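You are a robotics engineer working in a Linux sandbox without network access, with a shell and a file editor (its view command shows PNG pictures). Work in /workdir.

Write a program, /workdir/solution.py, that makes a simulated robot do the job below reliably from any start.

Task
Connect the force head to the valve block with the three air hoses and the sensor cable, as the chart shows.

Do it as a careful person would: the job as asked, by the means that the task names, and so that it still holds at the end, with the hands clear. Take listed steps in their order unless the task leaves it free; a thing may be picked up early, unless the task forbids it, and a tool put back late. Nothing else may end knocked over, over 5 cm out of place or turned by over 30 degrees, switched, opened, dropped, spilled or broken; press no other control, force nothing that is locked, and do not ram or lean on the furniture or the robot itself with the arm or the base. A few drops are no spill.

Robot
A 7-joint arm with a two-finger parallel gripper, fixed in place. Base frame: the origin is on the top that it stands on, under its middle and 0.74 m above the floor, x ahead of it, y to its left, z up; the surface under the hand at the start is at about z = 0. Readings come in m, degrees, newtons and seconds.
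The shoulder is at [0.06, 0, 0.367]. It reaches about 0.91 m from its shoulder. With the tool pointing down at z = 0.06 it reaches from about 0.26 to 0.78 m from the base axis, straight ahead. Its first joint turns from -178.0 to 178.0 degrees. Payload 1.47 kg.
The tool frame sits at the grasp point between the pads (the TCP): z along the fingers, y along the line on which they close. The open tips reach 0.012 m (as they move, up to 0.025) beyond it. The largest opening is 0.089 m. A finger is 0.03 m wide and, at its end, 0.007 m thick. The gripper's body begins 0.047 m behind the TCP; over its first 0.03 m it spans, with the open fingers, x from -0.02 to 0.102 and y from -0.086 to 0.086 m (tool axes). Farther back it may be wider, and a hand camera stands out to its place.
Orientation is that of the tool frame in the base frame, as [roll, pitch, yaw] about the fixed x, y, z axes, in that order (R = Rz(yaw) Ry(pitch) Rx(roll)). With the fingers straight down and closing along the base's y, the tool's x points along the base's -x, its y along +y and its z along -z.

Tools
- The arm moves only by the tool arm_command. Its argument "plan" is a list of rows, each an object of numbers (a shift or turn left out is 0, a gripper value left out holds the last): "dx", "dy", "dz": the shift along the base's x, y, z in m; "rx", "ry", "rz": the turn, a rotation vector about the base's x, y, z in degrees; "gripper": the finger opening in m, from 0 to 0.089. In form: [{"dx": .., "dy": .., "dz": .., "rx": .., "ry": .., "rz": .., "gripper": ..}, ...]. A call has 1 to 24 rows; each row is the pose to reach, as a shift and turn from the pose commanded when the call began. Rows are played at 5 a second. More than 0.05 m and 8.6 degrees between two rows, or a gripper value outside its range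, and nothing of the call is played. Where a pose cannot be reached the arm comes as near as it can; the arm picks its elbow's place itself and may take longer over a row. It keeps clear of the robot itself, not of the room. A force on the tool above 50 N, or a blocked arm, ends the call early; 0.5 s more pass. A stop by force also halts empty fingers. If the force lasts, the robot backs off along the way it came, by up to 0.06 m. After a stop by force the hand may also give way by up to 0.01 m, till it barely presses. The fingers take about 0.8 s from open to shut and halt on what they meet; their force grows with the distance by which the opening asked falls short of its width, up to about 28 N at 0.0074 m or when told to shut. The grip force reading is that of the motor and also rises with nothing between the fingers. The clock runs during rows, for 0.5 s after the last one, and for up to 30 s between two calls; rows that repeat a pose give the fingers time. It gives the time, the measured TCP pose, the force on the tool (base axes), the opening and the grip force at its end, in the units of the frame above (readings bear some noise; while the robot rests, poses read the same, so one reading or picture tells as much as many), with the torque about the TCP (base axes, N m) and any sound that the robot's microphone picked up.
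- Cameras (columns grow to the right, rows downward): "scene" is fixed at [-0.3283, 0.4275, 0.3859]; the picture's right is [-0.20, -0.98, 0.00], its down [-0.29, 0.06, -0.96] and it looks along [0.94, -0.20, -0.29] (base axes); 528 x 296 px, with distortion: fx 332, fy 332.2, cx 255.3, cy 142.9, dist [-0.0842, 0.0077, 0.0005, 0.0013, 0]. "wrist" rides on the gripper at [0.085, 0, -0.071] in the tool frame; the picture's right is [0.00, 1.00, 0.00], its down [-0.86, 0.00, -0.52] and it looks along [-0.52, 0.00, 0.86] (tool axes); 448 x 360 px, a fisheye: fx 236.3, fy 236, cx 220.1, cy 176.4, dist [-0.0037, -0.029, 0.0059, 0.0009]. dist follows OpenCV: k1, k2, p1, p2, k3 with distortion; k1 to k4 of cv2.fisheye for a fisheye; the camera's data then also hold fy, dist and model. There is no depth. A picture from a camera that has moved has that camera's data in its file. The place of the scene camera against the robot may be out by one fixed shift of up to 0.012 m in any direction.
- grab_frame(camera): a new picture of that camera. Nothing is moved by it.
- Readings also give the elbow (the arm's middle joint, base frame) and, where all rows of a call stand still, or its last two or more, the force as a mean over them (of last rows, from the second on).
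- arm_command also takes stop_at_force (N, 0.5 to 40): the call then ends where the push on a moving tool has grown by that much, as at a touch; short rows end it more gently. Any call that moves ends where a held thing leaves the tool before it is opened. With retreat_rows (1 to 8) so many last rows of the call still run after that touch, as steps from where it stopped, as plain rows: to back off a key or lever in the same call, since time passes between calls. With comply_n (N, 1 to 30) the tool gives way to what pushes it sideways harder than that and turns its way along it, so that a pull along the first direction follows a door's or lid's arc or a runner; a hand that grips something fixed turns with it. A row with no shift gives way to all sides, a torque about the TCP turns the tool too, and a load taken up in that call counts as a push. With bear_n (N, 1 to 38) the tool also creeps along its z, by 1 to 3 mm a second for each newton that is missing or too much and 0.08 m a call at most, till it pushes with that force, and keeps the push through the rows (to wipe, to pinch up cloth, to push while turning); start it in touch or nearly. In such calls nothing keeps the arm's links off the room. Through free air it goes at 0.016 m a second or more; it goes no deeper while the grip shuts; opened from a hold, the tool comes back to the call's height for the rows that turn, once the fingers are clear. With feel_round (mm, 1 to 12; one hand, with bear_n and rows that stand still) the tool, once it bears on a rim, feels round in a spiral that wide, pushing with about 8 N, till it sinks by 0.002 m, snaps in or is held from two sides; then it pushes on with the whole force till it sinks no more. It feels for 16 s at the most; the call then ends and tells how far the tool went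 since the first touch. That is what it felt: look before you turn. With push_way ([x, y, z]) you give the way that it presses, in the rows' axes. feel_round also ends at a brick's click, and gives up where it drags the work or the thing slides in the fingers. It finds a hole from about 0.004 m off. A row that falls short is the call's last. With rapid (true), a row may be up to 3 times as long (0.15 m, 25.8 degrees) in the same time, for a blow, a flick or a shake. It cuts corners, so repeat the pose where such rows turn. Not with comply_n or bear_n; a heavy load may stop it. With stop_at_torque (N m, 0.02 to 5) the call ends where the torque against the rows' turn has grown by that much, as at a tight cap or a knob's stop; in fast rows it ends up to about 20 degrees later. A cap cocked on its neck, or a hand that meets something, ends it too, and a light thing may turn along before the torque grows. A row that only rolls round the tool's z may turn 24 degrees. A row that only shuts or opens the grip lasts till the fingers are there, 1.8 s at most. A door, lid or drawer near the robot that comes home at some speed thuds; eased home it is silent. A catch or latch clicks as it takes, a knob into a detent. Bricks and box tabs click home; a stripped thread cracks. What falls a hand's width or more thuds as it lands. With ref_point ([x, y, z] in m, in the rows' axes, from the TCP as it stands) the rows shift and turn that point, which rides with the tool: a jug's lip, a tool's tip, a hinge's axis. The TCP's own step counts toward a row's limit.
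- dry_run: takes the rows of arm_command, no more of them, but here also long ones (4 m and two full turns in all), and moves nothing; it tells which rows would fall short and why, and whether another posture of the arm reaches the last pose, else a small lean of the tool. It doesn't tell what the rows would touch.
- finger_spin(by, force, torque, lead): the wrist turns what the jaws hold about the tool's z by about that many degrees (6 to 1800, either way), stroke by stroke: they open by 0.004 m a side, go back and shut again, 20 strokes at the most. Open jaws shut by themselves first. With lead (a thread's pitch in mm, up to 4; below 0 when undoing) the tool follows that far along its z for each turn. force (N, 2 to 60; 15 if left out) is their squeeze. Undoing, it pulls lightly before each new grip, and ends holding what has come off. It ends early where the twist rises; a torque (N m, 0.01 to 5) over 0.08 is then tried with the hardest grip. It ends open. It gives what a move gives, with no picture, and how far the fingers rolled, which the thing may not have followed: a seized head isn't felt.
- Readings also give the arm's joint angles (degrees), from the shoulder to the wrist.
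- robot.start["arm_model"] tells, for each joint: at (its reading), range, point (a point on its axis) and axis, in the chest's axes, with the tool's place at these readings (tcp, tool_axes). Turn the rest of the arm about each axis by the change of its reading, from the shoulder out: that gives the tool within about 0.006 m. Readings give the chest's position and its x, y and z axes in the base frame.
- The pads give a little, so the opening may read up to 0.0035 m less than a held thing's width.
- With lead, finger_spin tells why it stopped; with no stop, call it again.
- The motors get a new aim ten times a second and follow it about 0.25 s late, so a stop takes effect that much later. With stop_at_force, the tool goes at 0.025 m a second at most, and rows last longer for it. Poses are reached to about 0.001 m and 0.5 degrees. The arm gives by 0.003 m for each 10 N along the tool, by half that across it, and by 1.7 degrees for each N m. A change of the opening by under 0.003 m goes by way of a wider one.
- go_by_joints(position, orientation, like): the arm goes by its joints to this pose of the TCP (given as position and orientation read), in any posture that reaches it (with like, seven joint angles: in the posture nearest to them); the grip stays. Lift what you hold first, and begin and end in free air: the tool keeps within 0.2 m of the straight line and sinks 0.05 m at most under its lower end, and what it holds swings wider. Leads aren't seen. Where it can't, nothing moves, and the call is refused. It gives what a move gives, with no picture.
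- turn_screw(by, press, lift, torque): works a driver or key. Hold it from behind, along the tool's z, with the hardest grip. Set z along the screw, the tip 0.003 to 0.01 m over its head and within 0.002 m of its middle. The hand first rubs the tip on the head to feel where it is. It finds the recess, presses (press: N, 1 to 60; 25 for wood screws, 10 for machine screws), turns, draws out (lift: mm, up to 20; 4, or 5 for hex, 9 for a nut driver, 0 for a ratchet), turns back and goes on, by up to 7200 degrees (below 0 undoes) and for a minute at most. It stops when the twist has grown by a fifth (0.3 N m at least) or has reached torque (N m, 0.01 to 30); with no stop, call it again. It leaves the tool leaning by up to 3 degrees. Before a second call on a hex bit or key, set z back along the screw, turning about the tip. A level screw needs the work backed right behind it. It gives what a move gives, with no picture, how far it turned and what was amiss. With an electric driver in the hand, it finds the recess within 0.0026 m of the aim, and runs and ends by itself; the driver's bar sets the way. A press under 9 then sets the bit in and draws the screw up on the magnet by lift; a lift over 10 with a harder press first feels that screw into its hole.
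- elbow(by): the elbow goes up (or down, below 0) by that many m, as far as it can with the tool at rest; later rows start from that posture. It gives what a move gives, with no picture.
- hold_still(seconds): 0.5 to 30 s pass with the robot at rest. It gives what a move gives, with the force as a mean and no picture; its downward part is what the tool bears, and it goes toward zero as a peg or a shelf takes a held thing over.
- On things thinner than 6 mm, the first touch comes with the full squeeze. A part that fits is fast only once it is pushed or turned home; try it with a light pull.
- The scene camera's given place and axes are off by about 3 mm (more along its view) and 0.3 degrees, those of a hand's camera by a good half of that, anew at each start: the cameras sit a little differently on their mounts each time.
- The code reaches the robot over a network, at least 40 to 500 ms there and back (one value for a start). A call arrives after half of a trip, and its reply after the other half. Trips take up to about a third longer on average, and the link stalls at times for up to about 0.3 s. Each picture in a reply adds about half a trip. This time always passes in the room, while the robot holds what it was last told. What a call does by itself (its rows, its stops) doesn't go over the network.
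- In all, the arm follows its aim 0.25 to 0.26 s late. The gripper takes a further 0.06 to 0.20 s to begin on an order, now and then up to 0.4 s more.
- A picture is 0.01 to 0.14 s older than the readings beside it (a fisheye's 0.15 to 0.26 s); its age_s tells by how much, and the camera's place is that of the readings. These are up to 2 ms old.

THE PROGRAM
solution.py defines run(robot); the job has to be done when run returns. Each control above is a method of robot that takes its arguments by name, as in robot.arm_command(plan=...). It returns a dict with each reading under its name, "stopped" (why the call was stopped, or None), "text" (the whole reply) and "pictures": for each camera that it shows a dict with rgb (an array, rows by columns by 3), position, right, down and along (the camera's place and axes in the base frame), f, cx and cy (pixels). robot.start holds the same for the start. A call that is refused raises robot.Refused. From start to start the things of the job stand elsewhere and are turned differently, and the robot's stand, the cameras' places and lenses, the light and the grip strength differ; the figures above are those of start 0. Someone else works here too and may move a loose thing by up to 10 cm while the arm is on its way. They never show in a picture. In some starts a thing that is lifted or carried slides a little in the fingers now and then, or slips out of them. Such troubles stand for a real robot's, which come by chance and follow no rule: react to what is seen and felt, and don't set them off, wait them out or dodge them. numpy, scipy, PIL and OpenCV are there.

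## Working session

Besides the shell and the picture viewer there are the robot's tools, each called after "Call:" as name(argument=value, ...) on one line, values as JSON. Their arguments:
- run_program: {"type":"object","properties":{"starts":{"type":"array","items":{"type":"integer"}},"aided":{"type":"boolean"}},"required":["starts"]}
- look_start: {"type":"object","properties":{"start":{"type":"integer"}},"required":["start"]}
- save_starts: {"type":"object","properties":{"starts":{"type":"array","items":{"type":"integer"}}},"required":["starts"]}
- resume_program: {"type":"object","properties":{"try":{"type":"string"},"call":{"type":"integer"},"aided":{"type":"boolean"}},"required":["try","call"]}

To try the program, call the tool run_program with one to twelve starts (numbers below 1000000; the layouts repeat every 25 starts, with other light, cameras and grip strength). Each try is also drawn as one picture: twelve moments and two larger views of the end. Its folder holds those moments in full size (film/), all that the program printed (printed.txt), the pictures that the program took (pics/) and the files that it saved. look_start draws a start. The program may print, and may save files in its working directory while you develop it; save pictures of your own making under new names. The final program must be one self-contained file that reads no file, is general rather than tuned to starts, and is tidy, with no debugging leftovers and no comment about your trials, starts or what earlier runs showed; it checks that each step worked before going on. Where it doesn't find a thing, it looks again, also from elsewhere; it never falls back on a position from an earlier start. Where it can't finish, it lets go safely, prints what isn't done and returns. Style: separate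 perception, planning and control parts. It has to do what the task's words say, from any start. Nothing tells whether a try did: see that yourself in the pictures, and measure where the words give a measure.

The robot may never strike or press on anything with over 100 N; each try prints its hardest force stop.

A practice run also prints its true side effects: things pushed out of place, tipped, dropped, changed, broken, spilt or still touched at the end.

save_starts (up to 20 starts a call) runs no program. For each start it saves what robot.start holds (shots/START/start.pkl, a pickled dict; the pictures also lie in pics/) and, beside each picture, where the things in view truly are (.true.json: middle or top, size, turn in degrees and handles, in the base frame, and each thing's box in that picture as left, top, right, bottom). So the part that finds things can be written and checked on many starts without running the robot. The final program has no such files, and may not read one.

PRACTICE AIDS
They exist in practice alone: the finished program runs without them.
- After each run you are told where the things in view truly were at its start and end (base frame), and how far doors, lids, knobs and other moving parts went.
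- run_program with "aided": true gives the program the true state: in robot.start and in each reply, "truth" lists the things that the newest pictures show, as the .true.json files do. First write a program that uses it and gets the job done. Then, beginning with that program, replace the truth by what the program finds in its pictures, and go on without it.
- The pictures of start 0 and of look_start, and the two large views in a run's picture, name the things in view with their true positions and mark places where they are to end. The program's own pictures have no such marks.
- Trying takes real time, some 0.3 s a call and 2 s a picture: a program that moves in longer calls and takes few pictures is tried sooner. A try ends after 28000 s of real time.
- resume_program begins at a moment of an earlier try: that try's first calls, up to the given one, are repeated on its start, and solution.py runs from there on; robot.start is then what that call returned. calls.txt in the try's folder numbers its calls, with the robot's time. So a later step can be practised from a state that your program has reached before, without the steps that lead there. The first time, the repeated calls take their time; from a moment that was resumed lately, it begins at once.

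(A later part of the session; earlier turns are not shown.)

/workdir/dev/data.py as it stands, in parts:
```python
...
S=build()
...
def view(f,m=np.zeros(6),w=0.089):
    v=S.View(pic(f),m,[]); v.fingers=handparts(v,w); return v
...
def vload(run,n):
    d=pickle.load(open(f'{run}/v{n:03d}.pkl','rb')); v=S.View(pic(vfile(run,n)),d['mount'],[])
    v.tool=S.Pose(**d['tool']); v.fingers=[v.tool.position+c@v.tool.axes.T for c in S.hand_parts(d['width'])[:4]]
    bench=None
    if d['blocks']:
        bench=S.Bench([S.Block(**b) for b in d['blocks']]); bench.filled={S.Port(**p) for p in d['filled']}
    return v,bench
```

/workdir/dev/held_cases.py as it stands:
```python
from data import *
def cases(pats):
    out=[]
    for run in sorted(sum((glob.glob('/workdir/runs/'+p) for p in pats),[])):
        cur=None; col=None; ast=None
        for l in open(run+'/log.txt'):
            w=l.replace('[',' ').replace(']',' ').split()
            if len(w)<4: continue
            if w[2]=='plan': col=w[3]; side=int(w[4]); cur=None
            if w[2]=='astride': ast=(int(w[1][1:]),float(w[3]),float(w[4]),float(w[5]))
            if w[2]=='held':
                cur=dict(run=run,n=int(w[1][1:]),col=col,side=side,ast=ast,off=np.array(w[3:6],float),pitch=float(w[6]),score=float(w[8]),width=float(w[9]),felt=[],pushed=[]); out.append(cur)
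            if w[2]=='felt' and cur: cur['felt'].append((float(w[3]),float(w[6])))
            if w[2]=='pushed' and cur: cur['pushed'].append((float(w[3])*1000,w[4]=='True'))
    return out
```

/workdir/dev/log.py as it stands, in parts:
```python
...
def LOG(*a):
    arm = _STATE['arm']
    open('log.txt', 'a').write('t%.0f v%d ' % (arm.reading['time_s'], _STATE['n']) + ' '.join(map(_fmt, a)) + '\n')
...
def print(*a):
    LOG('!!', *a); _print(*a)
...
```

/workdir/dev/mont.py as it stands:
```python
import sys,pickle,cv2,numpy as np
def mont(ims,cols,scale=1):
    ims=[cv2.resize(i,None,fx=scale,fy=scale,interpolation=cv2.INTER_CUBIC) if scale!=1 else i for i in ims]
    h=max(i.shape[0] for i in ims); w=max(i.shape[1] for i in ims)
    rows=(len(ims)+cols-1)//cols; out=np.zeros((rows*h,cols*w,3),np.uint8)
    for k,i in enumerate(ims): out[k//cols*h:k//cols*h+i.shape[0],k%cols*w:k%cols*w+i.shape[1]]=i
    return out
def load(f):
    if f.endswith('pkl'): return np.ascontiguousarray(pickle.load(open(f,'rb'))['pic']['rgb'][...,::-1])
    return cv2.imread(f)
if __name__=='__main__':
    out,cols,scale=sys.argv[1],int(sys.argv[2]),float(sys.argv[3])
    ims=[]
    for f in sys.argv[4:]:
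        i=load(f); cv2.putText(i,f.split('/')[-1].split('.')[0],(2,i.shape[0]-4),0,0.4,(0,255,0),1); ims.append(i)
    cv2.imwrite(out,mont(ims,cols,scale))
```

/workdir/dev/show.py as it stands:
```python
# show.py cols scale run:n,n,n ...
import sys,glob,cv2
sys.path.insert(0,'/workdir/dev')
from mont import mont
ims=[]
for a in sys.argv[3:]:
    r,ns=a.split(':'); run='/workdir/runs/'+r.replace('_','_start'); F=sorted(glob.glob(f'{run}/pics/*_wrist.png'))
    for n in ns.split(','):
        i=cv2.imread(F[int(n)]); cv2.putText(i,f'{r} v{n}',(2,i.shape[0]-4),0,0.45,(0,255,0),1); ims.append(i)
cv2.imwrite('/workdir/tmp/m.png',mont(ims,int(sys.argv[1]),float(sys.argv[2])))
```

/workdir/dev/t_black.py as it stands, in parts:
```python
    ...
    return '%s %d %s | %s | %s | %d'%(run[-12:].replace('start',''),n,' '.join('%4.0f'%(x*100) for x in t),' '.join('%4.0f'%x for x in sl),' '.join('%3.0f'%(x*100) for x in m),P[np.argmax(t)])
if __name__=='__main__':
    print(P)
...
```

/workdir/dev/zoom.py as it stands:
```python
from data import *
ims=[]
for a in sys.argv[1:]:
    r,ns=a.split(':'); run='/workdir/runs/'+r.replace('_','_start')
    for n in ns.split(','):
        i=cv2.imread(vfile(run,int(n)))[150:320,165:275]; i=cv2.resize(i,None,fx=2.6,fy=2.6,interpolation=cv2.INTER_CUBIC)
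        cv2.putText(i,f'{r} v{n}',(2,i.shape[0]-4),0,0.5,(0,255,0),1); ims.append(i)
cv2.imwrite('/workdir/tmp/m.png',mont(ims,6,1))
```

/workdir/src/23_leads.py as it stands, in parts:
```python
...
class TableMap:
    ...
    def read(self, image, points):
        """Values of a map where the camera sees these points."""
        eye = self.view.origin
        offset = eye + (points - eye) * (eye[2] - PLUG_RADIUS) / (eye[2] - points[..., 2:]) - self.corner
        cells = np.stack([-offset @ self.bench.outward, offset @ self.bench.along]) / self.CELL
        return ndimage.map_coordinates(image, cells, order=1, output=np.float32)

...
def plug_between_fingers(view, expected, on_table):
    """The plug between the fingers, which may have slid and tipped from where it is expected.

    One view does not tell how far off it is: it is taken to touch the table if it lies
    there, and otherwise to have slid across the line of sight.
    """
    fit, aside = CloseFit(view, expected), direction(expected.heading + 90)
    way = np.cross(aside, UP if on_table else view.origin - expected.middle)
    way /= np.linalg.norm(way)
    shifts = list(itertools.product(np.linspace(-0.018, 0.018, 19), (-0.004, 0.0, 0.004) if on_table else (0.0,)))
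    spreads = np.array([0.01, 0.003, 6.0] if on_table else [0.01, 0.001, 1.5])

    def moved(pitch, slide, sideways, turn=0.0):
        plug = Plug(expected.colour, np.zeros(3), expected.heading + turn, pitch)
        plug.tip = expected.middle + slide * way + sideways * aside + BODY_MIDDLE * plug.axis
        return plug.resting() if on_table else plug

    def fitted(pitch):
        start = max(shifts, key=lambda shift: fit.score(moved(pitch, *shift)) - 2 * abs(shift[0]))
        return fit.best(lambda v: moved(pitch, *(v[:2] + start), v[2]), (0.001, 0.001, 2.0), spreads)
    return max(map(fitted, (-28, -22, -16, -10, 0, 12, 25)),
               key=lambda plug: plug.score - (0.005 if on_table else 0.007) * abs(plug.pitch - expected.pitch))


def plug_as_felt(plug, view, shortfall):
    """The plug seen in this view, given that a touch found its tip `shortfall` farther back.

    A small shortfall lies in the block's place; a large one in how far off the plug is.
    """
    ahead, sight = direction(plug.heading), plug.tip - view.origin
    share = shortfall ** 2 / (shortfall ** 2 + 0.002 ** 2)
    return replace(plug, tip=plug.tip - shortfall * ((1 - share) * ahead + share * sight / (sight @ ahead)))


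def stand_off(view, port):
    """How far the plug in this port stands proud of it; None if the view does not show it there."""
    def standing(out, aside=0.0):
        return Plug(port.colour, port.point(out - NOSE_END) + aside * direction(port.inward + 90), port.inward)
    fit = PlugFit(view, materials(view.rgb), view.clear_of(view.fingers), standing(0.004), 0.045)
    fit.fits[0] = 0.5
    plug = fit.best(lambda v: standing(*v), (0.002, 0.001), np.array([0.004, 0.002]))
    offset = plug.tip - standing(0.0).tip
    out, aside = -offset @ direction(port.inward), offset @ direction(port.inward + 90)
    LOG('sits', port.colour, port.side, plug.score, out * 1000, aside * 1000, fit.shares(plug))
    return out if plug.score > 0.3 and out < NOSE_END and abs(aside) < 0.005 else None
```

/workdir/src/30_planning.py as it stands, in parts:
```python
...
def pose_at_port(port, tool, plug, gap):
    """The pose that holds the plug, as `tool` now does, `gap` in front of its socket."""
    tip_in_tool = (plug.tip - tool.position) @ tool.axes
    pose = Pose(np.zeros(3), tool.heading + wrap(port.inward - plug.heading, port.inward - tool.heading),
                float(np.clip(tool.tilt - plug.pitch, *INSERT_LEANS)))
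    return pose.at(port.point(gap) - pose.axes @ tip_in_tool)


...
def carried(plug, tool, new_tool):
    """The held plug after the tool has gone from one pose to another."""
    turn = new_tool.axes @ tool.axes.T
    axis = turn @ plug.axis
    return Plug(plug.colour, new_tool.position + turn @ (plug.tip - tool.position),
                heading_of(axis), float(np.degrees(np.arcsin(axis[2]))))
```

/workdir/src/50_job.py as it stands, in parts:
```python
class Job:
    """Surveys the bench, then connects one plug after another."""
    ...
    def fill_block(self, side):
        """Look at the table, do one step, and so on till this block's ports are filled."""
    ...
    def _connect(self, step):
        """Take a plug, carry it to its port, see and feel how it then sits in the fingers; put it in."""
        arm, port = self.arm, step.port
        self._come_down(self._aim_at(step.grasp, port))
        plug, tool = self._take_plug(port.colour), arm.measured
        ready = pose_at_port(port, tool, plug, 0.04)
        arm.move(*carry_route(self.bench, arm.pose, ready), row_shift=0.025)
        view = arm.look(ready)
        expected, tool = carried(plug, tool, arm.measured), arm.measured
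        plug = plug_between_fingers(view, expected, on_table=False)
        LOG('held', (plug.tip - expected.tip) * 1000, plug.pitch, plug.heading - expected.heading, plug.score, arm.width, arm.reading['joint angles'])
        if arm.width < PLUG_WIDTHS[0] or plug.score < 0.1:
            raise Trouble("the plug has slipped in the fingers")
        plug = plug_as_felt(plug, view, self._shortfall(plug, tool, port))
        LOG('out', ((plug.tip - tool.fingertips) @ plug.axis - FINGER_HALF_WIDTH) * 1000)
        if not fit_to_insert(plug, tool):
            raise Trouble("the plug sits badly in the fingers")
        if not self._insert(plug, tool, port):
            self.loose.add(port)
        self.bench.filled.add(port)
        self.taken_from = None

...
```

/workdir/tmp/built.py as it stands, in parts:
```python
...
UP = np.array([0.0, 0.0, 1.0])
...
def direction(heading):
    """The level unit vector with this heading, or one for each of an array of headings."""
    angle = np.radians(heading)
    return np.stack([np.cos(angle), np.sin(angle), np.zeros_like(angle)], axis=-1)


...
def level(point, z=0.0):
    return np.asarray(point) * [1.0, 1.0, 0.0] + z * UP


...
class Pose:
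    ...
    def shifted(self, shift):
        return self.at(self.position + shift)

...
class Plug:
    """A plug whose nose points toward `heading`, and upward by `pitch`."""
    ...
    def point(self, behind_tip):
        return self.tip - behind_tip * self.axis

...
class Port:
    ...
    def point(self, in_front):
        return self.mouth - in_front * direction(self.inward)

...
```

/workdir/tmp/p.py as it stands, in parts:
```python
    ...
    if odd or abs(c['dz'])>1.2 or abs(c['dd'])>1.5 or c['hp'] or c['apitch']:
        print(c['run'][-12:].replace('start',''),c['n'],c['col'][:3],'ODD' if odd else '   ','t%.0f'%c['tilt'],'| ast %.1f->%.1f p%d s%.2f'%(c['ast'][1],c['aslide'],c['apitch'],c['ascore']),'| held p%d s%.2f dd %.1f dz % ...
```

View /workdir/tmp/m.png

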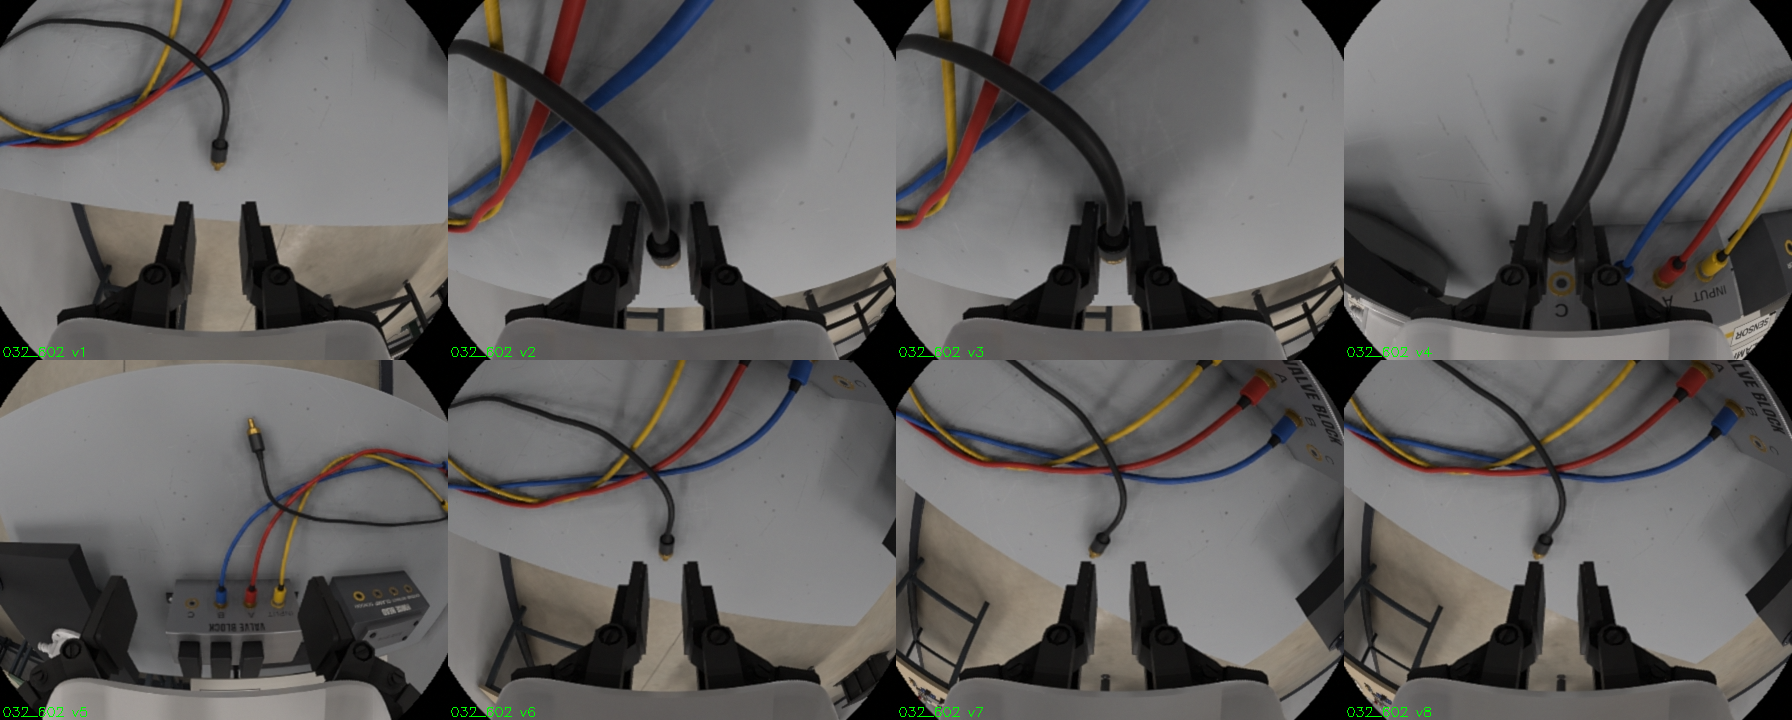

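```bash
cd /workdir && python - <<'E'
p='src/23_leads.py'; s=open(p).read()
old=s[s.index('    return max(map(fitted, (-28'):s.index('def plug_as_felt')]
new='''    doubt = 0.05 if on_table else 0.08
    return max(map(fitted, (-30, -24, -17, -10, 0, 12, 25)),
               key=lambda plug: plug.score - doubt * min(abs(plug.pitch - expected.pitch) / 10, 1))


'''
s=s.replace(old,new); open(p,'w').write(s)
p='src/50_job.py'; s=open(p).read()
s=s.replace("ready = pose_at_port(port, tool, plug, 0.04)","ready = pose_at_port(port, tool, plug, 0.022).shifted(0.05 * UP)")
open(p,'w').write(s)
E
cat > tmp/body.py <<'E'
def _tr(self,colour,p):
    r=self.robot.grab_frame(camera='wrist')
    for t in r.get('truth',[]):
        if ('coupling' in t['name'] or 'connector' in t['name']) and colour in t['name'] and np.linalg.norm(np.array(t['centre'])-p.middle)<0.05: LOG('truth',t['centre'],t['tilt']-90,'est',p.point(0.026)*1000,p.pitch)
_tp=Job._take_plug
def _tp2(self,colour):
    p=_tp(self,colour); _tr(self,colour,p)
    return p
Job._take_plug=_tp2
_sf=Job._shortfall
def _sf2(self,plug,tool,port):
    _tr(self,plug.colour,plug); return _sf(self,plug,tool,port)
Job._shortfall=_sf2
_in=Job._insert
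def _in2(self,plug,tool,port):
    _tr(self,plug.colour,carried(plug,tool,self.arm.measured)); return _in(self,plug,tool,port)
Job._insert=_in2
Job.connect_all=lambda self: self.fill_block(-1)
E
python dev/res.py 031_602:40 tmp/body.py
```

```text
resume at call 203 204 424.1 s grab_frame
```

Call:
resume_program(try="031_start602", call=203, aided=true)

```text
start 602: the program ran to its end; ended at 479 s after 32 calls; force stops 0; side effects: none; picture: runs/033_start602/film.png
truly, at the start (base frame, m): red air hose middle [0.556, 0.331, 0.004]; red coupling middle [0.813, 0.306, 0.007], turned 82.0 degrees; red coupling middle [0.299, 0.352, 0.007], turned 88.0 degrees; blue air hose middle [0.535, 0.322, 0.005]; blue coupling middle [0.791, 0.353, 0.007], turned 104.0 degrees; blue coupling middle [0.279, 0.299, 0.007], turned 83.0 degrees; yellow sensor cable middle [0.406, 0.247, 0.003]; yellow connector middle [0.664, 0.242, 0.007], turned 87.0 degrees; yellow connector middle [0.148, 0.254, 0.007], turned 87.0 degrees; black air hose middle [0.499, 0.191, 0.004]; black coupling middle [0.753, 0.235, 0.007], turned 96.0 degrees; black coupling middle [0.245, 0.147, 0.007], turned 95.0 degrees
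truly, at the end (base frame, m): red air hose middle [0.507, 0.284, 0.018]; red coupling middle [0.745, 0.324, 0.007], turned -82.0 degrees; red coupling middle [0.361, 0.117, 0.055], turned 133.0 degrees; blue air hose middle [0.482, 0.273, 0.017]; blue coupling middle [0.724, 0.342, 0.009], turned -92.0 degrees; blue coupling middle [0.319, 0.117, 0.055], turned 92.0 degrees; yellow sensor cable middle [0.527, 0.272, 0.016]; yellow connector middle [0.749, 0.246, 0.007], turned -122.0 degrees; yellow connector middle [0.403, 0.117, 0.055], turned 125.0 degrees; black air hose middle [0.439, 0.259, 0.025]; black coupling middle [0.68, 0.26, 0.007], turned -110.0 degrees; black coupling middle [0.277, 0.118, 0.055], turned 178.0 degrees
Not done: the yellow lead's plug on the far block; the red lead's plug on the far block; the blue lead's plug on the far block; the black lead's plug on the far block
```

```bash
cd /workdir && grep -v option runs/033_start602/log.txt | cut -c1-150; python dev/res.py 031_602:30 tmp/body.py
```

```text
t426 v1 plan black -1 G(0.360 0.313 t0 h-264 st0.035 f-264 r0) None
t434 v2 seen G(0.357 0.317 t0 h-272 st0.035 f-272 r0) 0.0000 [44.70 11.10 1.40 136.70 -0.90 32.10 131.10]
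t440 v2 down 0.1000 0.0000 [-0.30 -0.60 0.20]
t443 v3 astride -1.50 -24 0.22
t446 v3 grip [0.36 0.32 0.0253] 0.0156
t446 v3 truth [0.36 0.32 0.0150] -28 est [358.42 325.35 13.77] -24
t454 v4 held [-0.58 0.0730 -0.0383] 0 -0.92 0.19 0.0156 [26.70 4.70 19.40 153.70 -26.60 42.20 -20.50]
t454 v4 truth [0.28 0.15 0.10] -4 est [278.01 152.78 104.51] 0
t460 v4 short 2.93 0.20 0.0156
t461 v4 out 11.55
t461 v4 truth [0.28 0.14 0.0710] -4 est [277.16 138.42 71.83] -0.0921
t465 v4 felt 0.47 [1.33 -0.46 -0.60]
t468 v4 felt 0.26 [0.59 -0.25 -2.56]
t472 v4 felt 8.79 [-0.16 -8.79 2.70]
t474 v4 pushed 0.0132 True [-0.24 -13.21 2.45] 23.20
t479 v4 !! Not done: the yellow lead's plug on the far block; the red lead's plug on the far block; the blue lead's plug on the far block; the black l
resume at call 150 151 321.1 s grab_frame
```

```bash
cd /workdir && sed -i 's/plug.score < 0.1\b/plug.score < 0.05/' src/50_job.py && grep -n "score < " src/50_job.py; python dev/res.py 031_602:30 tmp/body.py
cat > dev/t_ast.py <<'E'
from held_cases import *
from multiprocessing import Pool
import collections,sys
R=cases(sys.argv[1:])
def one(c):
    va,_=vload(c['run'],c['ast'][0]); ta=va.tool; ahead=S.direction(ta.heading)
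    e0=S.Plug(c['col'],S.level(ta.fingertips,S.PLUG_RADIUS)+S.GRIP_STATION*ahead,ta.heading)
    a=S.plug_between_fingers(va,e0,True)
    c.update(aslide=(a.middle-e0.middle)@ahead*1e3,apitch=a.pitch,ascore=a.score); return c
if __name__=='__main__':
    R=Pool(2).map(one,R)
    for col in S.COLOURS:
        C=[c for c in R if c['col']==col]; d=[c['aslide']-c['ast'][1] for c in C if not c['apitch']]
        print(col,len(C),collections.Counter(c['apitch'] for c in C).most_common(),'dslide %.2f+-%.2f'%(np.median(d),np.std(d)),'score min %.2f med %.2f'%(min(c['ascore'] for c in C),np.median([c['ascore'] for c in C])))
    for c in R:
        if c['apitch'] or abs(c['aslide']-c['ast'][1])>2.5:
            print(c['run'][-12:].replace('start',''),c['n'],c['col'][:3],'ast %.1f->%.1f p%d s%.2f'%(c['ast'][1],c['aslide'],c['apitch'],c['ascore']),' '.join('%.1f@%.1f'%f for f in c['felt'][:1]+c['felt'][1:][-1:]),c['pushed'][-1:])
E
timeout 570 python dev/t_ast.py '022_*' '024_*' '031_*'
```

```text
151:            if plug.score < 0.05:
191:        if arm.width < PLUG_WIDTHS[0] or plug.score < 0.05:
resume at call 150 151 321.1 s grab_frame

yellow 73 [(0, 71), (-17, 2)] dslide 0.01+-0.10 score min 0.26 med 0.48
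red 73 [(0, 70), (-10, 3)] dslide -0.67+-0.36 score min 0.31 med 0.78
blue 72 [(0, 66), (-10, 5), (-17, 1)] dslide -0.28+-0.24 score min 0.44 med 0.86
black 75 [(0, 68), (-17, 5), (25, 1), (-24, 1)] dslide 0.90+-0.39 score min 0.14 med 0.81
022_409 45 blu ast 3.9->1.2 p-10 s0.82 10.1@1.6 [(19.0, True)]
022_419 48 blu ast -6.9->-10.1 p-10 s0.66 14.8@-2.1 [(16.9, False)]
024_502 47 blu ast 1.3->-2.1 p-10 s0.57 5.3@-0.1 [(21.7, True)]
024_503 37 red ast -10.7->-18.8 p-10 s0.35 14.5@0.5 [(17.6, False)]
024_506 34 bla ast -3.0->-0.3 p-17 s0.42 1.6@2.3 5.1@5.5 [(9.1, False)]
024_508 23 yel ast 6.2->-2.4 p-17 s0.47 11.7@0.5 [(12.1, False)]
024_508 43 bla ast 0.5->-5.9 p25 s1.02 8.0@-0.2 [(12.9, True)]
024_513 55 blu ast 4.4->1.3 p-10 s0.73 11.6@0.6 [(13.799999999999999, False)]
031_602 39 bla ast -0.9->17.6 p-17 s0.14 1.5@0.6 16.6@-1.7 [(28.7, False)]
031_602 43 bla ast -0.6->-0.0 p-24 s0.22  []
031_602 51 bla ast -2.3->1.6 p-17 s0.25 -0.0@0.2 -0.1@2.0 []
031_602 57 bla ast -4.0->1.0 p-17 s0.37 0.0@0.3 0.3@7.8 []
031_603 48 red ast -4.3->-7.1 p-10 s0.92 8.4@1.4 [(13.700000000000001, True)]
031_606 29 bla ast -0.4->-1.6 p-17 s0.31 0.1@-0.1 4.7@4.9 [(7.7, False)]
031_607 34 blu ast -1.7->-0.8 p-17 s0.62 9.8@1.8 [(14.1, True)]
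031_608 28 yel ast -2.0->-1.9 p-17 s0.45 9.3@1.7 [(12.0, True)]
031_609 45 blu ast 4.3->1.7 p-10 s0.80 0.3@-0.6 8.5@2.2 [(12.6, False)]
031_611 33 red ast 2.6->-0.8 p-10 s0.84 0.1@-0.6 7.4@4.3 [(15.0, True)]
```

Call:
resume_program(try="031_start602", call=150, aided=true)

```text
start 602: the program ran to its end; ended at 374 s after 31 calls; force stops 0; side effects: none; picture: runs/034_start602/film.png
truly, at the start (base frame, m): red air hose middle [0.556, 0.331, 0.004]; red coupling middle [0.813, 0.306, 0.007], turned 82.0 degrees; red coupling middle [0.299, 0.352, 0.007], turned 88.0 degrees; blue air hose middle [0.535, 0.322, 0.005]; blue coupling middle [0.791, 0.353, 0.007], turned 104.0 degrees; blue coupling middle [0.279, 0.299, 0.007], turned 83.0 degrees; yellow sensor cable middle [0.406, 0.247, 0.003]; yellow connector middle [0.664, 0.242, 0.007], turned 87.0 degrees; yellow connector middle [0.148, 0.254, 0.007], turned 87.0 degrees; black air hose middle [0.499, 0.191, 0.004]; black coupling middle [0.753, 0.235, 0.007], turned 96.0 degrees; black coupling middle [0.245, 0.147, 0.007], turned 95.0 degrees
truly, at the end (base frame, m): red air hose middle [0.505, 0.284, 0.017]; red coupling middle [0.744, 0.323, 0.007], turned -79.0 degrees; red coupling middle [0.361, 0.117, 0.055], turned 135.0 degrees; blue air hose middle [0.479, 0.274, 0.016]; blue coupling middle [0.721, 0.34, 0.009], turned -89.0 degrees; blue coupling middle [0.319, 0.117, 0.055], turned 91.0 degrees; yellow sensor cable middle [0.525, 0.271, 0.016]; yellow connector middle [0.747, 0.246, 0.007], turned -121.0 degrees; yellow connector middle [0.403, 0.117, 0.055], turned 125.0 degrees; black air hose middle [0.442, 0.237, 0.027]; black coupling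 middle [0.676, 0.193, 0.007], turned 78.0 degrees; black coupling middle [0.277, 0.117, 0.056], turned 177.0 degrees
Not done: the yellow lead's plug on the far block; the red lead's plug on the far block; the blue lead's plug on the far block; the black lead's plug on the far block
```

```bash
cd /workdir && grep -v option runs/034_start602/log.txt | cut -c1-150; grep -h short runs/031_*/log.txt | awk '{print $4}' | sort -n | tr '\n' ' '
```

```text
t323 v1 plan black -1 G(0.375 0.292 t0 h-246 st0.035 f-246 r0) None
t331 v2 seen G(0.373 0.294 t0 h-248 st0.035 f-248 r0) 0.0000 [51.40 10.40 -8.20 137.50 2.20 32.20 106.90]
t337 v2 down 0.40 0.0000 [-0.20 0.20 0.70]
t339 v3 astride -1.15 -17 0.36
t342 v3 grip [0.37 0.29 0.0265] 0.0156
t342 v3 truth [0.37 0.30 0.0110] -18 est [367.92 302.64 10.97] -17
t349 v4 held [-0.0110 0.31 -0.63] 0 -0.32 0.32 0.0160 [32.80 -0.40 11.40 158.40 -20.50 35.70 -27.70]
t349 v4 truth [0.28 0.16 0.10] -2 est [274.49 154.85 103.48] 0
t356 v4 short 2.14 -1.60 0.0155
t356 v4 out 14.88
t356 v4 truth [0.27 0.14 0.0710] -2 est [273.51 139.01 70.72] -0.1000
t360 v4 felt 0.22 [-1.10 -0.22 -0.88]
t363 v4 felt 0.13 [-2.71 -0.13 -3.66]
t367 v4 felt 9.03 [-0.22 -9.03 1.14]
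t370 v4 pushed 0.0138 True [0.0344 -13.83 0.85] 15.90
t374 v4 !! Not done: the yellow lead's plug on the far block; the red lead's plug on the far block; the blue lead's plug on the far block; the black l
-5.21 -2.77 -2.09 -1.78 -1.68 -1.41 -1.41 -1.25 -1.19 -1.08 -1.04 -1.03 -0.92 -0.81 -0.76 -0.66 -0.57 -0.47 -0.42 -0.34 -0.32 -0.27 -0.11 -0.11 -0.0817 0.0155 0.11 0.12 0.17 0.21 0.24 0.30 0.32 0.35 0.41 0.43 0.51 0.64 0.68 0.68 0.68 0.70 0.75 0.94 1.09 1.10 1.13 1.14 1.17 1.19 1.20 1.20 1.25 1.30 1.33 1.38 1.38 1.47 1.47 1.47 1.56 1.61 1.63 1.63 1.66 1.75 1.80 1.84 1.84 1.90 1.95 2.00 2.04 2.06 2.07 2.10 2.14 2.21 2.23 2.26 2.30 2.47 2.49 2.60 2.70 2.75 2.87 2.89 2.97 3.18 3.46 3.98 4.02 4.15 4.19 5.56 10.17 11.55 12.34 
```

```bash
cd /workdir && cat > dev/t_short.py <<'E'
import glob,sys,numpy as np
R=[]
for run in sorted(sum((glob.glob('/workdir/runs/'+p) for p in sys.argv[1:]),[])):
    cur=None
    for l in open(run+'/log.txt'):
        w=l.replace('[',' ').replace(']',' ').split()
        if len(w)<4: continue
        if w[2]=='plan': col=w[3]; side=int(w[4]); cur=None
        if w[2]=='astride': ap=float(w[4])
        if w[2]=='held': cur=dict(run=run[-3:],v=w[1],col=col,side=side,ap=ap,hp=float(w[6]),hz=float(w[5]),hs=float(w[8]),felt=[],pushed=[],short=np.nan); R.append(cur)
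        if w[2]=='short' and cur: cur['short']=float(w[3])
        if w[2]=='felt' and cur: cur['felt'].append((float(w[3]),float(w[6])))
        if w[2]=='pushed' and cur: cur['pushed'].append((float(w[3])*1000,w[4]=='True',float(w[7])))
G=[c for c in R if c['pushed'] and c['pushed'][-1][1]]
print(len(R),'snapped',len(G),'first try',sum(len(c['felt'])==1 for c in G))
for col in ('yellow','red','blue','black'):
    C=[c for c in G if c['col']==col]
    print(col,'short %.2f+-%.2f'%(np.mean([c['short'] for c in C]),np.std([c['short'] for c in C])),'z %.2f+-%.2f'%(np.mean([c['felt'][-1][1] for c in C]),np.std([c['felt'][-1][1] for c in C])),'hz %.2f+-%.2f'%(np.mean([c['hz'] for c in C]),np.std([c['hz'] for c in C])),'first',sum(len(c['felt'])==1 for c in C),len(C))
for lo,hi in ((-9,-1),(-1,0),(0,1),(1,1.7),(1.7,2.4),(2.4,3.2),(3.2,9)):
    C=[c for c in G if lo<=c['short']<hi]
    if C: print(lo,hi,len(C),'z %.2f+-%.2f'%(np.mean([c['felt'][-1][1] for c in C]),np.std([c['felt'][-1][1] for c in C])),'first',sum(len(c['felt'])==1 for c in C),'hz %.2f'%np.mean([c['hz'] for c in C]))
for c in R:
    if not(c['pushed'] and c['pushed'][-1][1]) or len(c['felt'])>3 or c['ap'] or c['hp'] or abs(c['short'])>3.2:
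        print(c['run'],c['v'],c['col'],c['side'],'p%d/%d'%(c['ap'],c['hp']),'hz%.1f s%.2f'%(c['hz'],c['hs']),'short %.1f'%c['short'],len(c['felt']),c['felt'][-1:],c['pushed'])
E
python dev/t_short.py '031_*'; grep -h note runs/031_*/log.txt; python dev/zoom.py 024_508:42 031_606:28,29 031_609:44,45
```

```text
99 snapped 92 first try 87
yellow short 1.68+-1.34 z 0.72+-1.14 hz 0.09+-0.57 first 22 24
red short 1.45+-1.17 z 0.33+-1.14 hz 0.05+-0.54 first 22 24
blue short 1.26+-0.97 z 0.17+-0.79 hz 0.20+-0.53 first 22 23
black short -0.82+-0.94 z 0.12+-0.47 hz 0.74+-0.49 first 21 21
-9 -1 11 z 0.25+-0.75 first 11 hz 1.01
-1 0 13 z 0.33+-0.68 first 13 hz 0.49
0 1 19 z 0.17+-0.66 first 19 hz 0.45
1 1.7 21 z -0.05+-0.87 first 20 hz -0.01
1.7 2.4 15 z 0.43+-0.57 first 13 hz 0.01
2.4 3.2 9 z 0.45+-0.51 first 9 hz -0.14
3.2 9 4 z 2.93+-1.72 first 2 hz -0.38
602 v39 black -1 p0/0 hz8.6 s0.56 short -5.2 2 [(16.58, -1.72)] [(28.7, False, -0.21)]
602 v43 black -1 p0/0 hz7.5 s0.53 short 12.3 0 [] []
602 v51 black -1 p0/0 hz7.2 s0.56 short 10.2 7 [(-0.12, 2.01)] []
602 v57 black 1 p0/0 hz7.3 s0.59 short 4.0 19 [(0.27, 7.8)] []
602 v63 black 1 p0/0 hz-2.3 s0.79 short 11.6 0 [] []
602 v86 blue 1 p0/0 hz-0.4 s0.52 short 3.5 1 [(10.01, 0.81)] [(14.5, True, 0.2)]
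606 v29 black -1 p0/0 hz0.3 s0.56 short 4.2 9 [(4.74, 4.91)] [(7.7, False, 3.93)]
607 v34 blue -1 p-15/0 hz1.5 s0.42 short -0.3 1 [(9.85, 1.75)] [(14.1, True, 1.51)]
608 v28 yellow -1 p-15/0 hz-1.3 s0.47 short 4.2 1 [(9.31, 1.67)] [(12.0, True, 1.41)]
608 v32 blue -1 p0/0 hz-0.3 s0.65 short 2.1 7 [(12.83, -0.11)] [(14.1, True, -0.12)]
608 v82 yellow 1 p0/0 hz0.2 s0.45 short 5.6 15 [(7.54, 4.88)] [(15.100000000000001, True, 2.73)]
609 v45 blue 1 p0/0 hz0.4 s0.51 short 1.8 3 [(8.46, 2.18)] [(12.6, False, 1.91)]
611 v33 red -1 p0/0 hz0.0 s0.46 short 4.0 9 [(7.4, 4.35)] [(15.0, True, 2.09)]
t400 v39 note in socket False [0.10 -0.60 -0.30]
t364 v29 note in socket True [0.0000 0.50 -0.80]
t380 v30 note reseat 0.0062 0.0350 0.0155 True
t464 v45 note in socket True [-0.30 -0.60 -0.70]
t478 v46 note reseat 0.0004 0.0350 0.0149 True
```

View /workdir/tmp/m.png

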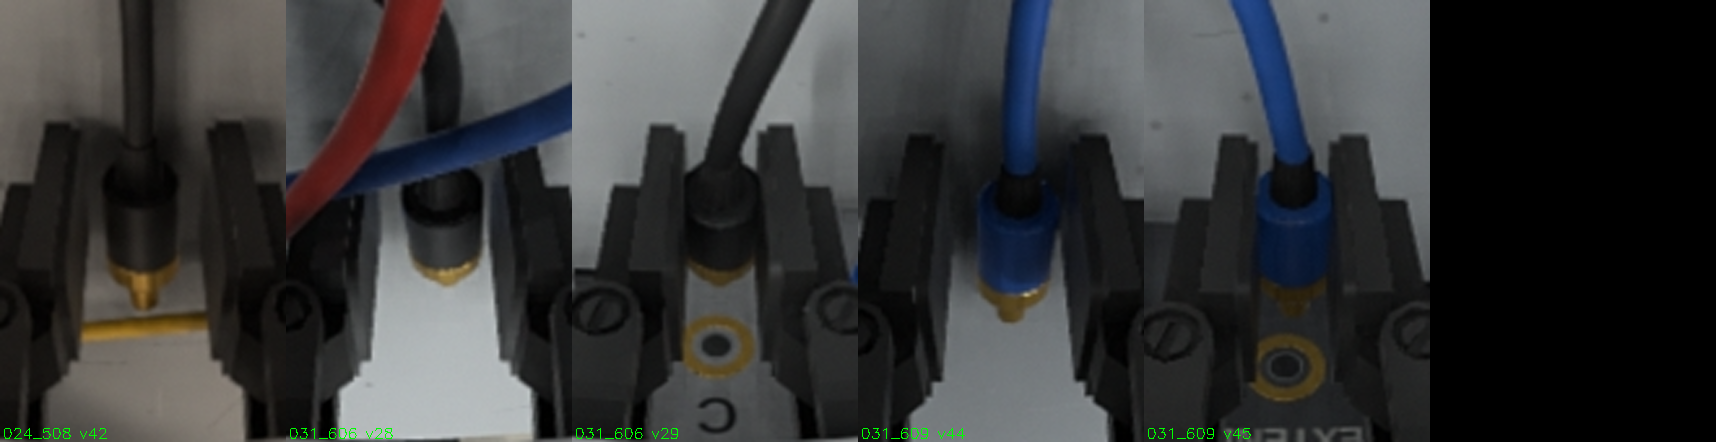

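```bash
cd /workdir && python - <<'E'
p='src/23_leads.py'; s=open(p).read()
old=s[s.index('def plug_as_felt'):s.index('def stand_off')]
new='''def plug_as_felt(seen, expected, view, shortfall):
    """The plug seen in this view, given that a touch found its tip `shortfall` farther back.

    That also tells how much of a slide across the line of sight was really one along the plug.
    """
    sight = seen.tip - view.origin
    rise = np.clip(-shortfall * sight[2] / np.linalg.norm(level(sight)), *sorted((0, (expected.middle - seen.middle)[2])))
    return replace(seen, tip=seen.tip - shortfall * direction(seen.heading) + rise * UP)


'''
s=s.replace(old,new).replace("(-30, -24, -17, -10, 0, 12, 25)","(-30, -24, -17, -10, 0, 12)"); open(p,'w').write(s)
p='src/50_job.py'; s=open(p).read()
s=s.replace("plug_as_felt(plug, view, self._shortfall","plug_as_felt(plug, expected, view, self._shortfall")
open(p,'w').write(s)
E
sh dev/mk.sh; python dev/t_ast.py '024_start508' | tail -3;  grep -v option runs/031_start608/log.txt | grep -E "plan|!!|grip|carried" | cut -c1-150 | sed -n '12,60p'
```

```text
blue 2 [(0, 2)] dslide -0.29+-0.08 score min 0.85 med 0.88
black 2 [(0, 2)] dslide 0.99+-0.00 score min 0.86 med 0.88
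024_508 23 yel ast 6.2->-2.4 p-17 s0.47 11.7@0.5 [(12.1, False)]
t223 v22 plan yellow -1 G(0.407 0.224 t0 h-115 st0.125 f-115 r0) G(0.361 0.266 t0 h-145 st0.125 f-145 r0)
t239 v23 grip [0.41 0.23 0.0264] 0.0044
t252 v23 carried True False 0.361 0.266 0.045 h-145 [-0.60 -0.80 -0.10] 0.0044 False
t272 v25 plan yellow -1 G(0.242 0.181 t0 h-155 st0.035 f-155 r0) None
t291 v27 grip [0.24 0.18 0.0260] 0.0156
t321 v29 plan blue -1 G(0.196 0.242 t0 h-147 st0.035 f-147 r0) None
t339 v31 grip [0.19 0.24 0.0263] 0.0148
t405 v36 plan black -1 G(0.333 0.296 t0 h-128 st0.093 f-139 r0) G(0.292 0.298 t0 h-128 st0.093 f-139 r0)
t420 v38 !! Trouble with the black lead's plug on the near block: the fingers came down on something.
t448 v43 plan black 1 G(0.563 0.465 t0 h31 st0.213 f20 r0) G(0.467 0.434 t0 h16 st0.213 f5 r0)
t468 v44 grip [0.57 0.47 0.0257] 0.0051
t479 v44 carried True False 0.467 0.434 0.045 h16 [-0.60 1.10 -0.50] 0.0051 False
t487 v45 plan black 1 G(0.634 0.476 t14 h7 st0.035 f7 r0) None
t504 v47 grip [0.63 0.48 0.0282] 0.0148
t530 v49 plan yellow 1 G(0.489 0.421 t0 h5 st0.035 f5 r50) None
t536 v50 !! Trouble with the yellow lead's plug on the far block: it cannot be taken where it was seen.
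t541 v51 plan red 1 G(0.492 0.541 t0 h42 st0.035 f42 r0) None
t559 v53 grip [0.49 0.54 0.0260] 0.0149
t586 v55 plan blue 1 G(0.463 0.490 t0 h32 st0.035 f32 r0) None
t604 v57 grip [0.46 0.49 0.0261] 0.0149
t632 v59 plan yellow 1 G(0.408 0.377 t0 h-29 st0.197 f-29 r0) G(0.475 0.426 t0 h24 st0.197 f24 r0)
t654 v62 !! Trouble with the yellow lead's plug on the far block: the fingers came down on something.
t659 v63 plan yellow 1 G(0.406 0.377 t0 h-22 st0.197 f-33 r0) G(0.475 0.426 t0 h35 st0.197 f24 r0)
t686 v66 !! Trouble with the yellow lead's plug on the far block: the fingers came down on something.
t691 v67 plan yellow 1 G(0.456 0.339 t0 h-13 st0.133 f-24 r0) G(0.492 0.476 t0 h35 st0.133 f24 r0)
t719 v70 grip [0.47 0.35 0.0254] 0.0073
t722 v70 carried True True 0.472 0.349 0.083 h-36 [1.90 -0.90 -4.30] 0.0073 True
t724 v70 carried False True 0.472 0.349 0.095 h-36 [2.60 -0.30 -5.70] 0.0073 True
t724 v70 !! Trouble with the yellow lead's plug on the far block: the hose caught on something.
t734 v71 plan yellow 1 G(0.482 0.322 t0 h-15 st0.093 f-26 r0) G(0.550 0.463 t0 h17 st0.093 f6 r0)
t759 v74 grip [0.49 0.33 0.0281] 0.0042
t762 v74 carried True True 0.491 0.329 0.056 h-21 [-0.10 -0.30 -5.80] 0.0042 False
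t763 v74 carried False True 0.491 0.329 0.063 h-21 [2.00 -1.10 -8.00] 0.0042 False
t763 v74 !! Trouble with the yellow lead's plug on the far block: the hose caught on something.
t772 v75 plan yellow 1 G(0.353 0.392 t0 h20 st0.237 f20 r0) G(0.426 0.416 t0 h42 st0.237 f42 r0)
t789 v76 grip [0.35 0.39 0.0263] 0.0055
t795 v76 carried True True 0.325 0.382 0.145 h28 [3.30 -0.80 -1.30] 0.0055 True
t805 v76 carried False False 0.426 0.416 0.045 h42 [0.0000 -0.40 0.40] 0.0055 True
t814 v77 plan yellow 1 G(0.376 0.410 t0 h-33 st0.189 f-33 r0) G(0.477 0.432 t0 h24 st0.189 f24 r0)
t828 v78 grip [0.38 0.41 0.0251] 0.0043
t853 v78 carried True False 0.477 0.432 0.045 h24 [0.0000 0.60 0.90] 0.0043 True
t862 v79 plan yellow 1 G(0.627 0.442 t7 h2 st0.035 f2 r0) None
t878 v81 grip [0.63 0.44 0.0271] 0.0147
t966 v85 plan black -1 G(0.198 0.273 t0 h-126 st0.035 f-126 r0) None
t982 v87 grip [0.19 0.27 0.0261] 0.0149
t1014 v90 !! Done: all four leads are connected as the chart shows.
```

```bash
cd /workdir && grep -E " v(29|33|34|35|36|39|40|41|42|49|51|55) " runs/031_start608/log.txt | grep -E "option|plan" | cut -c1-230; python dev/show.py 4 1.0 031_608:10,22,29,33,36,38,43,49,50,51,59,67
```

```text
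t321 v29    option blue 0.16 0.0000 [0.0000] Plug([0.19 0.24 0.0075] h-146.9 s0.63) G(0.196 0.242 t0 h-147 st0.035 f-147 r0) None
t321 v29    option black 1.12 0.47 [0.45] Plug([0.31 0.27 0.0075] h-132.8 s0.25) G(0.314 0.276 t0 h-133 st0.035 f-133 r50) None
t321 v29 plan blue -1 G(0.196 0.242 t0 h-147 st0.035 f-147 r0) None
t405 v36    option black 1.70 4.86 [] None G(0.333 0.296 t0 h-128 st0.093 f-139 r0) G(0.292 0.298 t0 h-128 st0.093 f-139 r0)
t405 v36 plan black -1 G(0.333 0.296 t0 h-128 st0.093 f-139 r0) G(0.292 0.298 t0 h-128 st0.093 f-139 r0)
t530 v49    option yellow 0.52 0.45 [0.0000 0.0000] Plug([0.50 0.42 0.0075] h4.8 s0.38) G(0.489 0.421 t0 h5 st0.035 f5 r50) None
t530 v49    option red 1.16 0.0000 [1.05 0.0000] Plug([0.50 0.55 0.0075] h42.0 s0.58) G(0.492 0.541 t0 h42 st0.035 f42 r0) None
t530 v49    option blue 3.45 0.0000 [2.20 1.05] Plug([0.49 0.50 0.0075] h33.2 s0.64) G(0.485 0.493 t0 h33 st0.035 f33 r0) None
t530 v49 plan yellow 1 G(0.489 0.421 t0 h5 st0.035 f5 r50) None
t541 v51    option yellow 1.87 2.16 [0.0000 0.0000] Plug([0.50 0.42 0.0075] h4.8 s0.37) G(0.335 0.427 t0 h-1 st0.189 f-1 r0) G(0.484 0.427 t0 h21 st0.189 f21 r0)
t541 v51    option red 1.16 0.0000 [1.05 0.0000] Plug([0.50 0.55 0.0075] h42.0 s0.57) G(0.492 0.541 t0 h42 st0.035 f42 r0) None
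t541 v51    option blue 3.95 0.0000 [2.70 1.05] Plug([0.49 0.50 0.0075] h33.6 s0.66) G(0.485 0.493 t0 h34 st0.035 f34 r0) None
t541 v51 plan red 1 G(0.492 0.541 t0 h42 st0.035 f42 r0) None
t586 v55    option yellow 1.43 1.06 [0.0000] Plug([0.51 0.37 0.0075] h6.9 s0.43) G(0.289 0.377 t0 h46 st0.253 f46 r0) G(0.424 0.402 t0 h42 st0.253 f42 r0)
t586 v55    option blue 1.25 0.0000 [1.05] Plug([0.47 0.50 0.0075] h32.1 s0.68) G(0.463 0.490 t0 h32 st0.035 f32 r0) None
t586 v55 plan blue 1 G(0.463 0.490 t0 h32 st0.035 f32 r0) None
```

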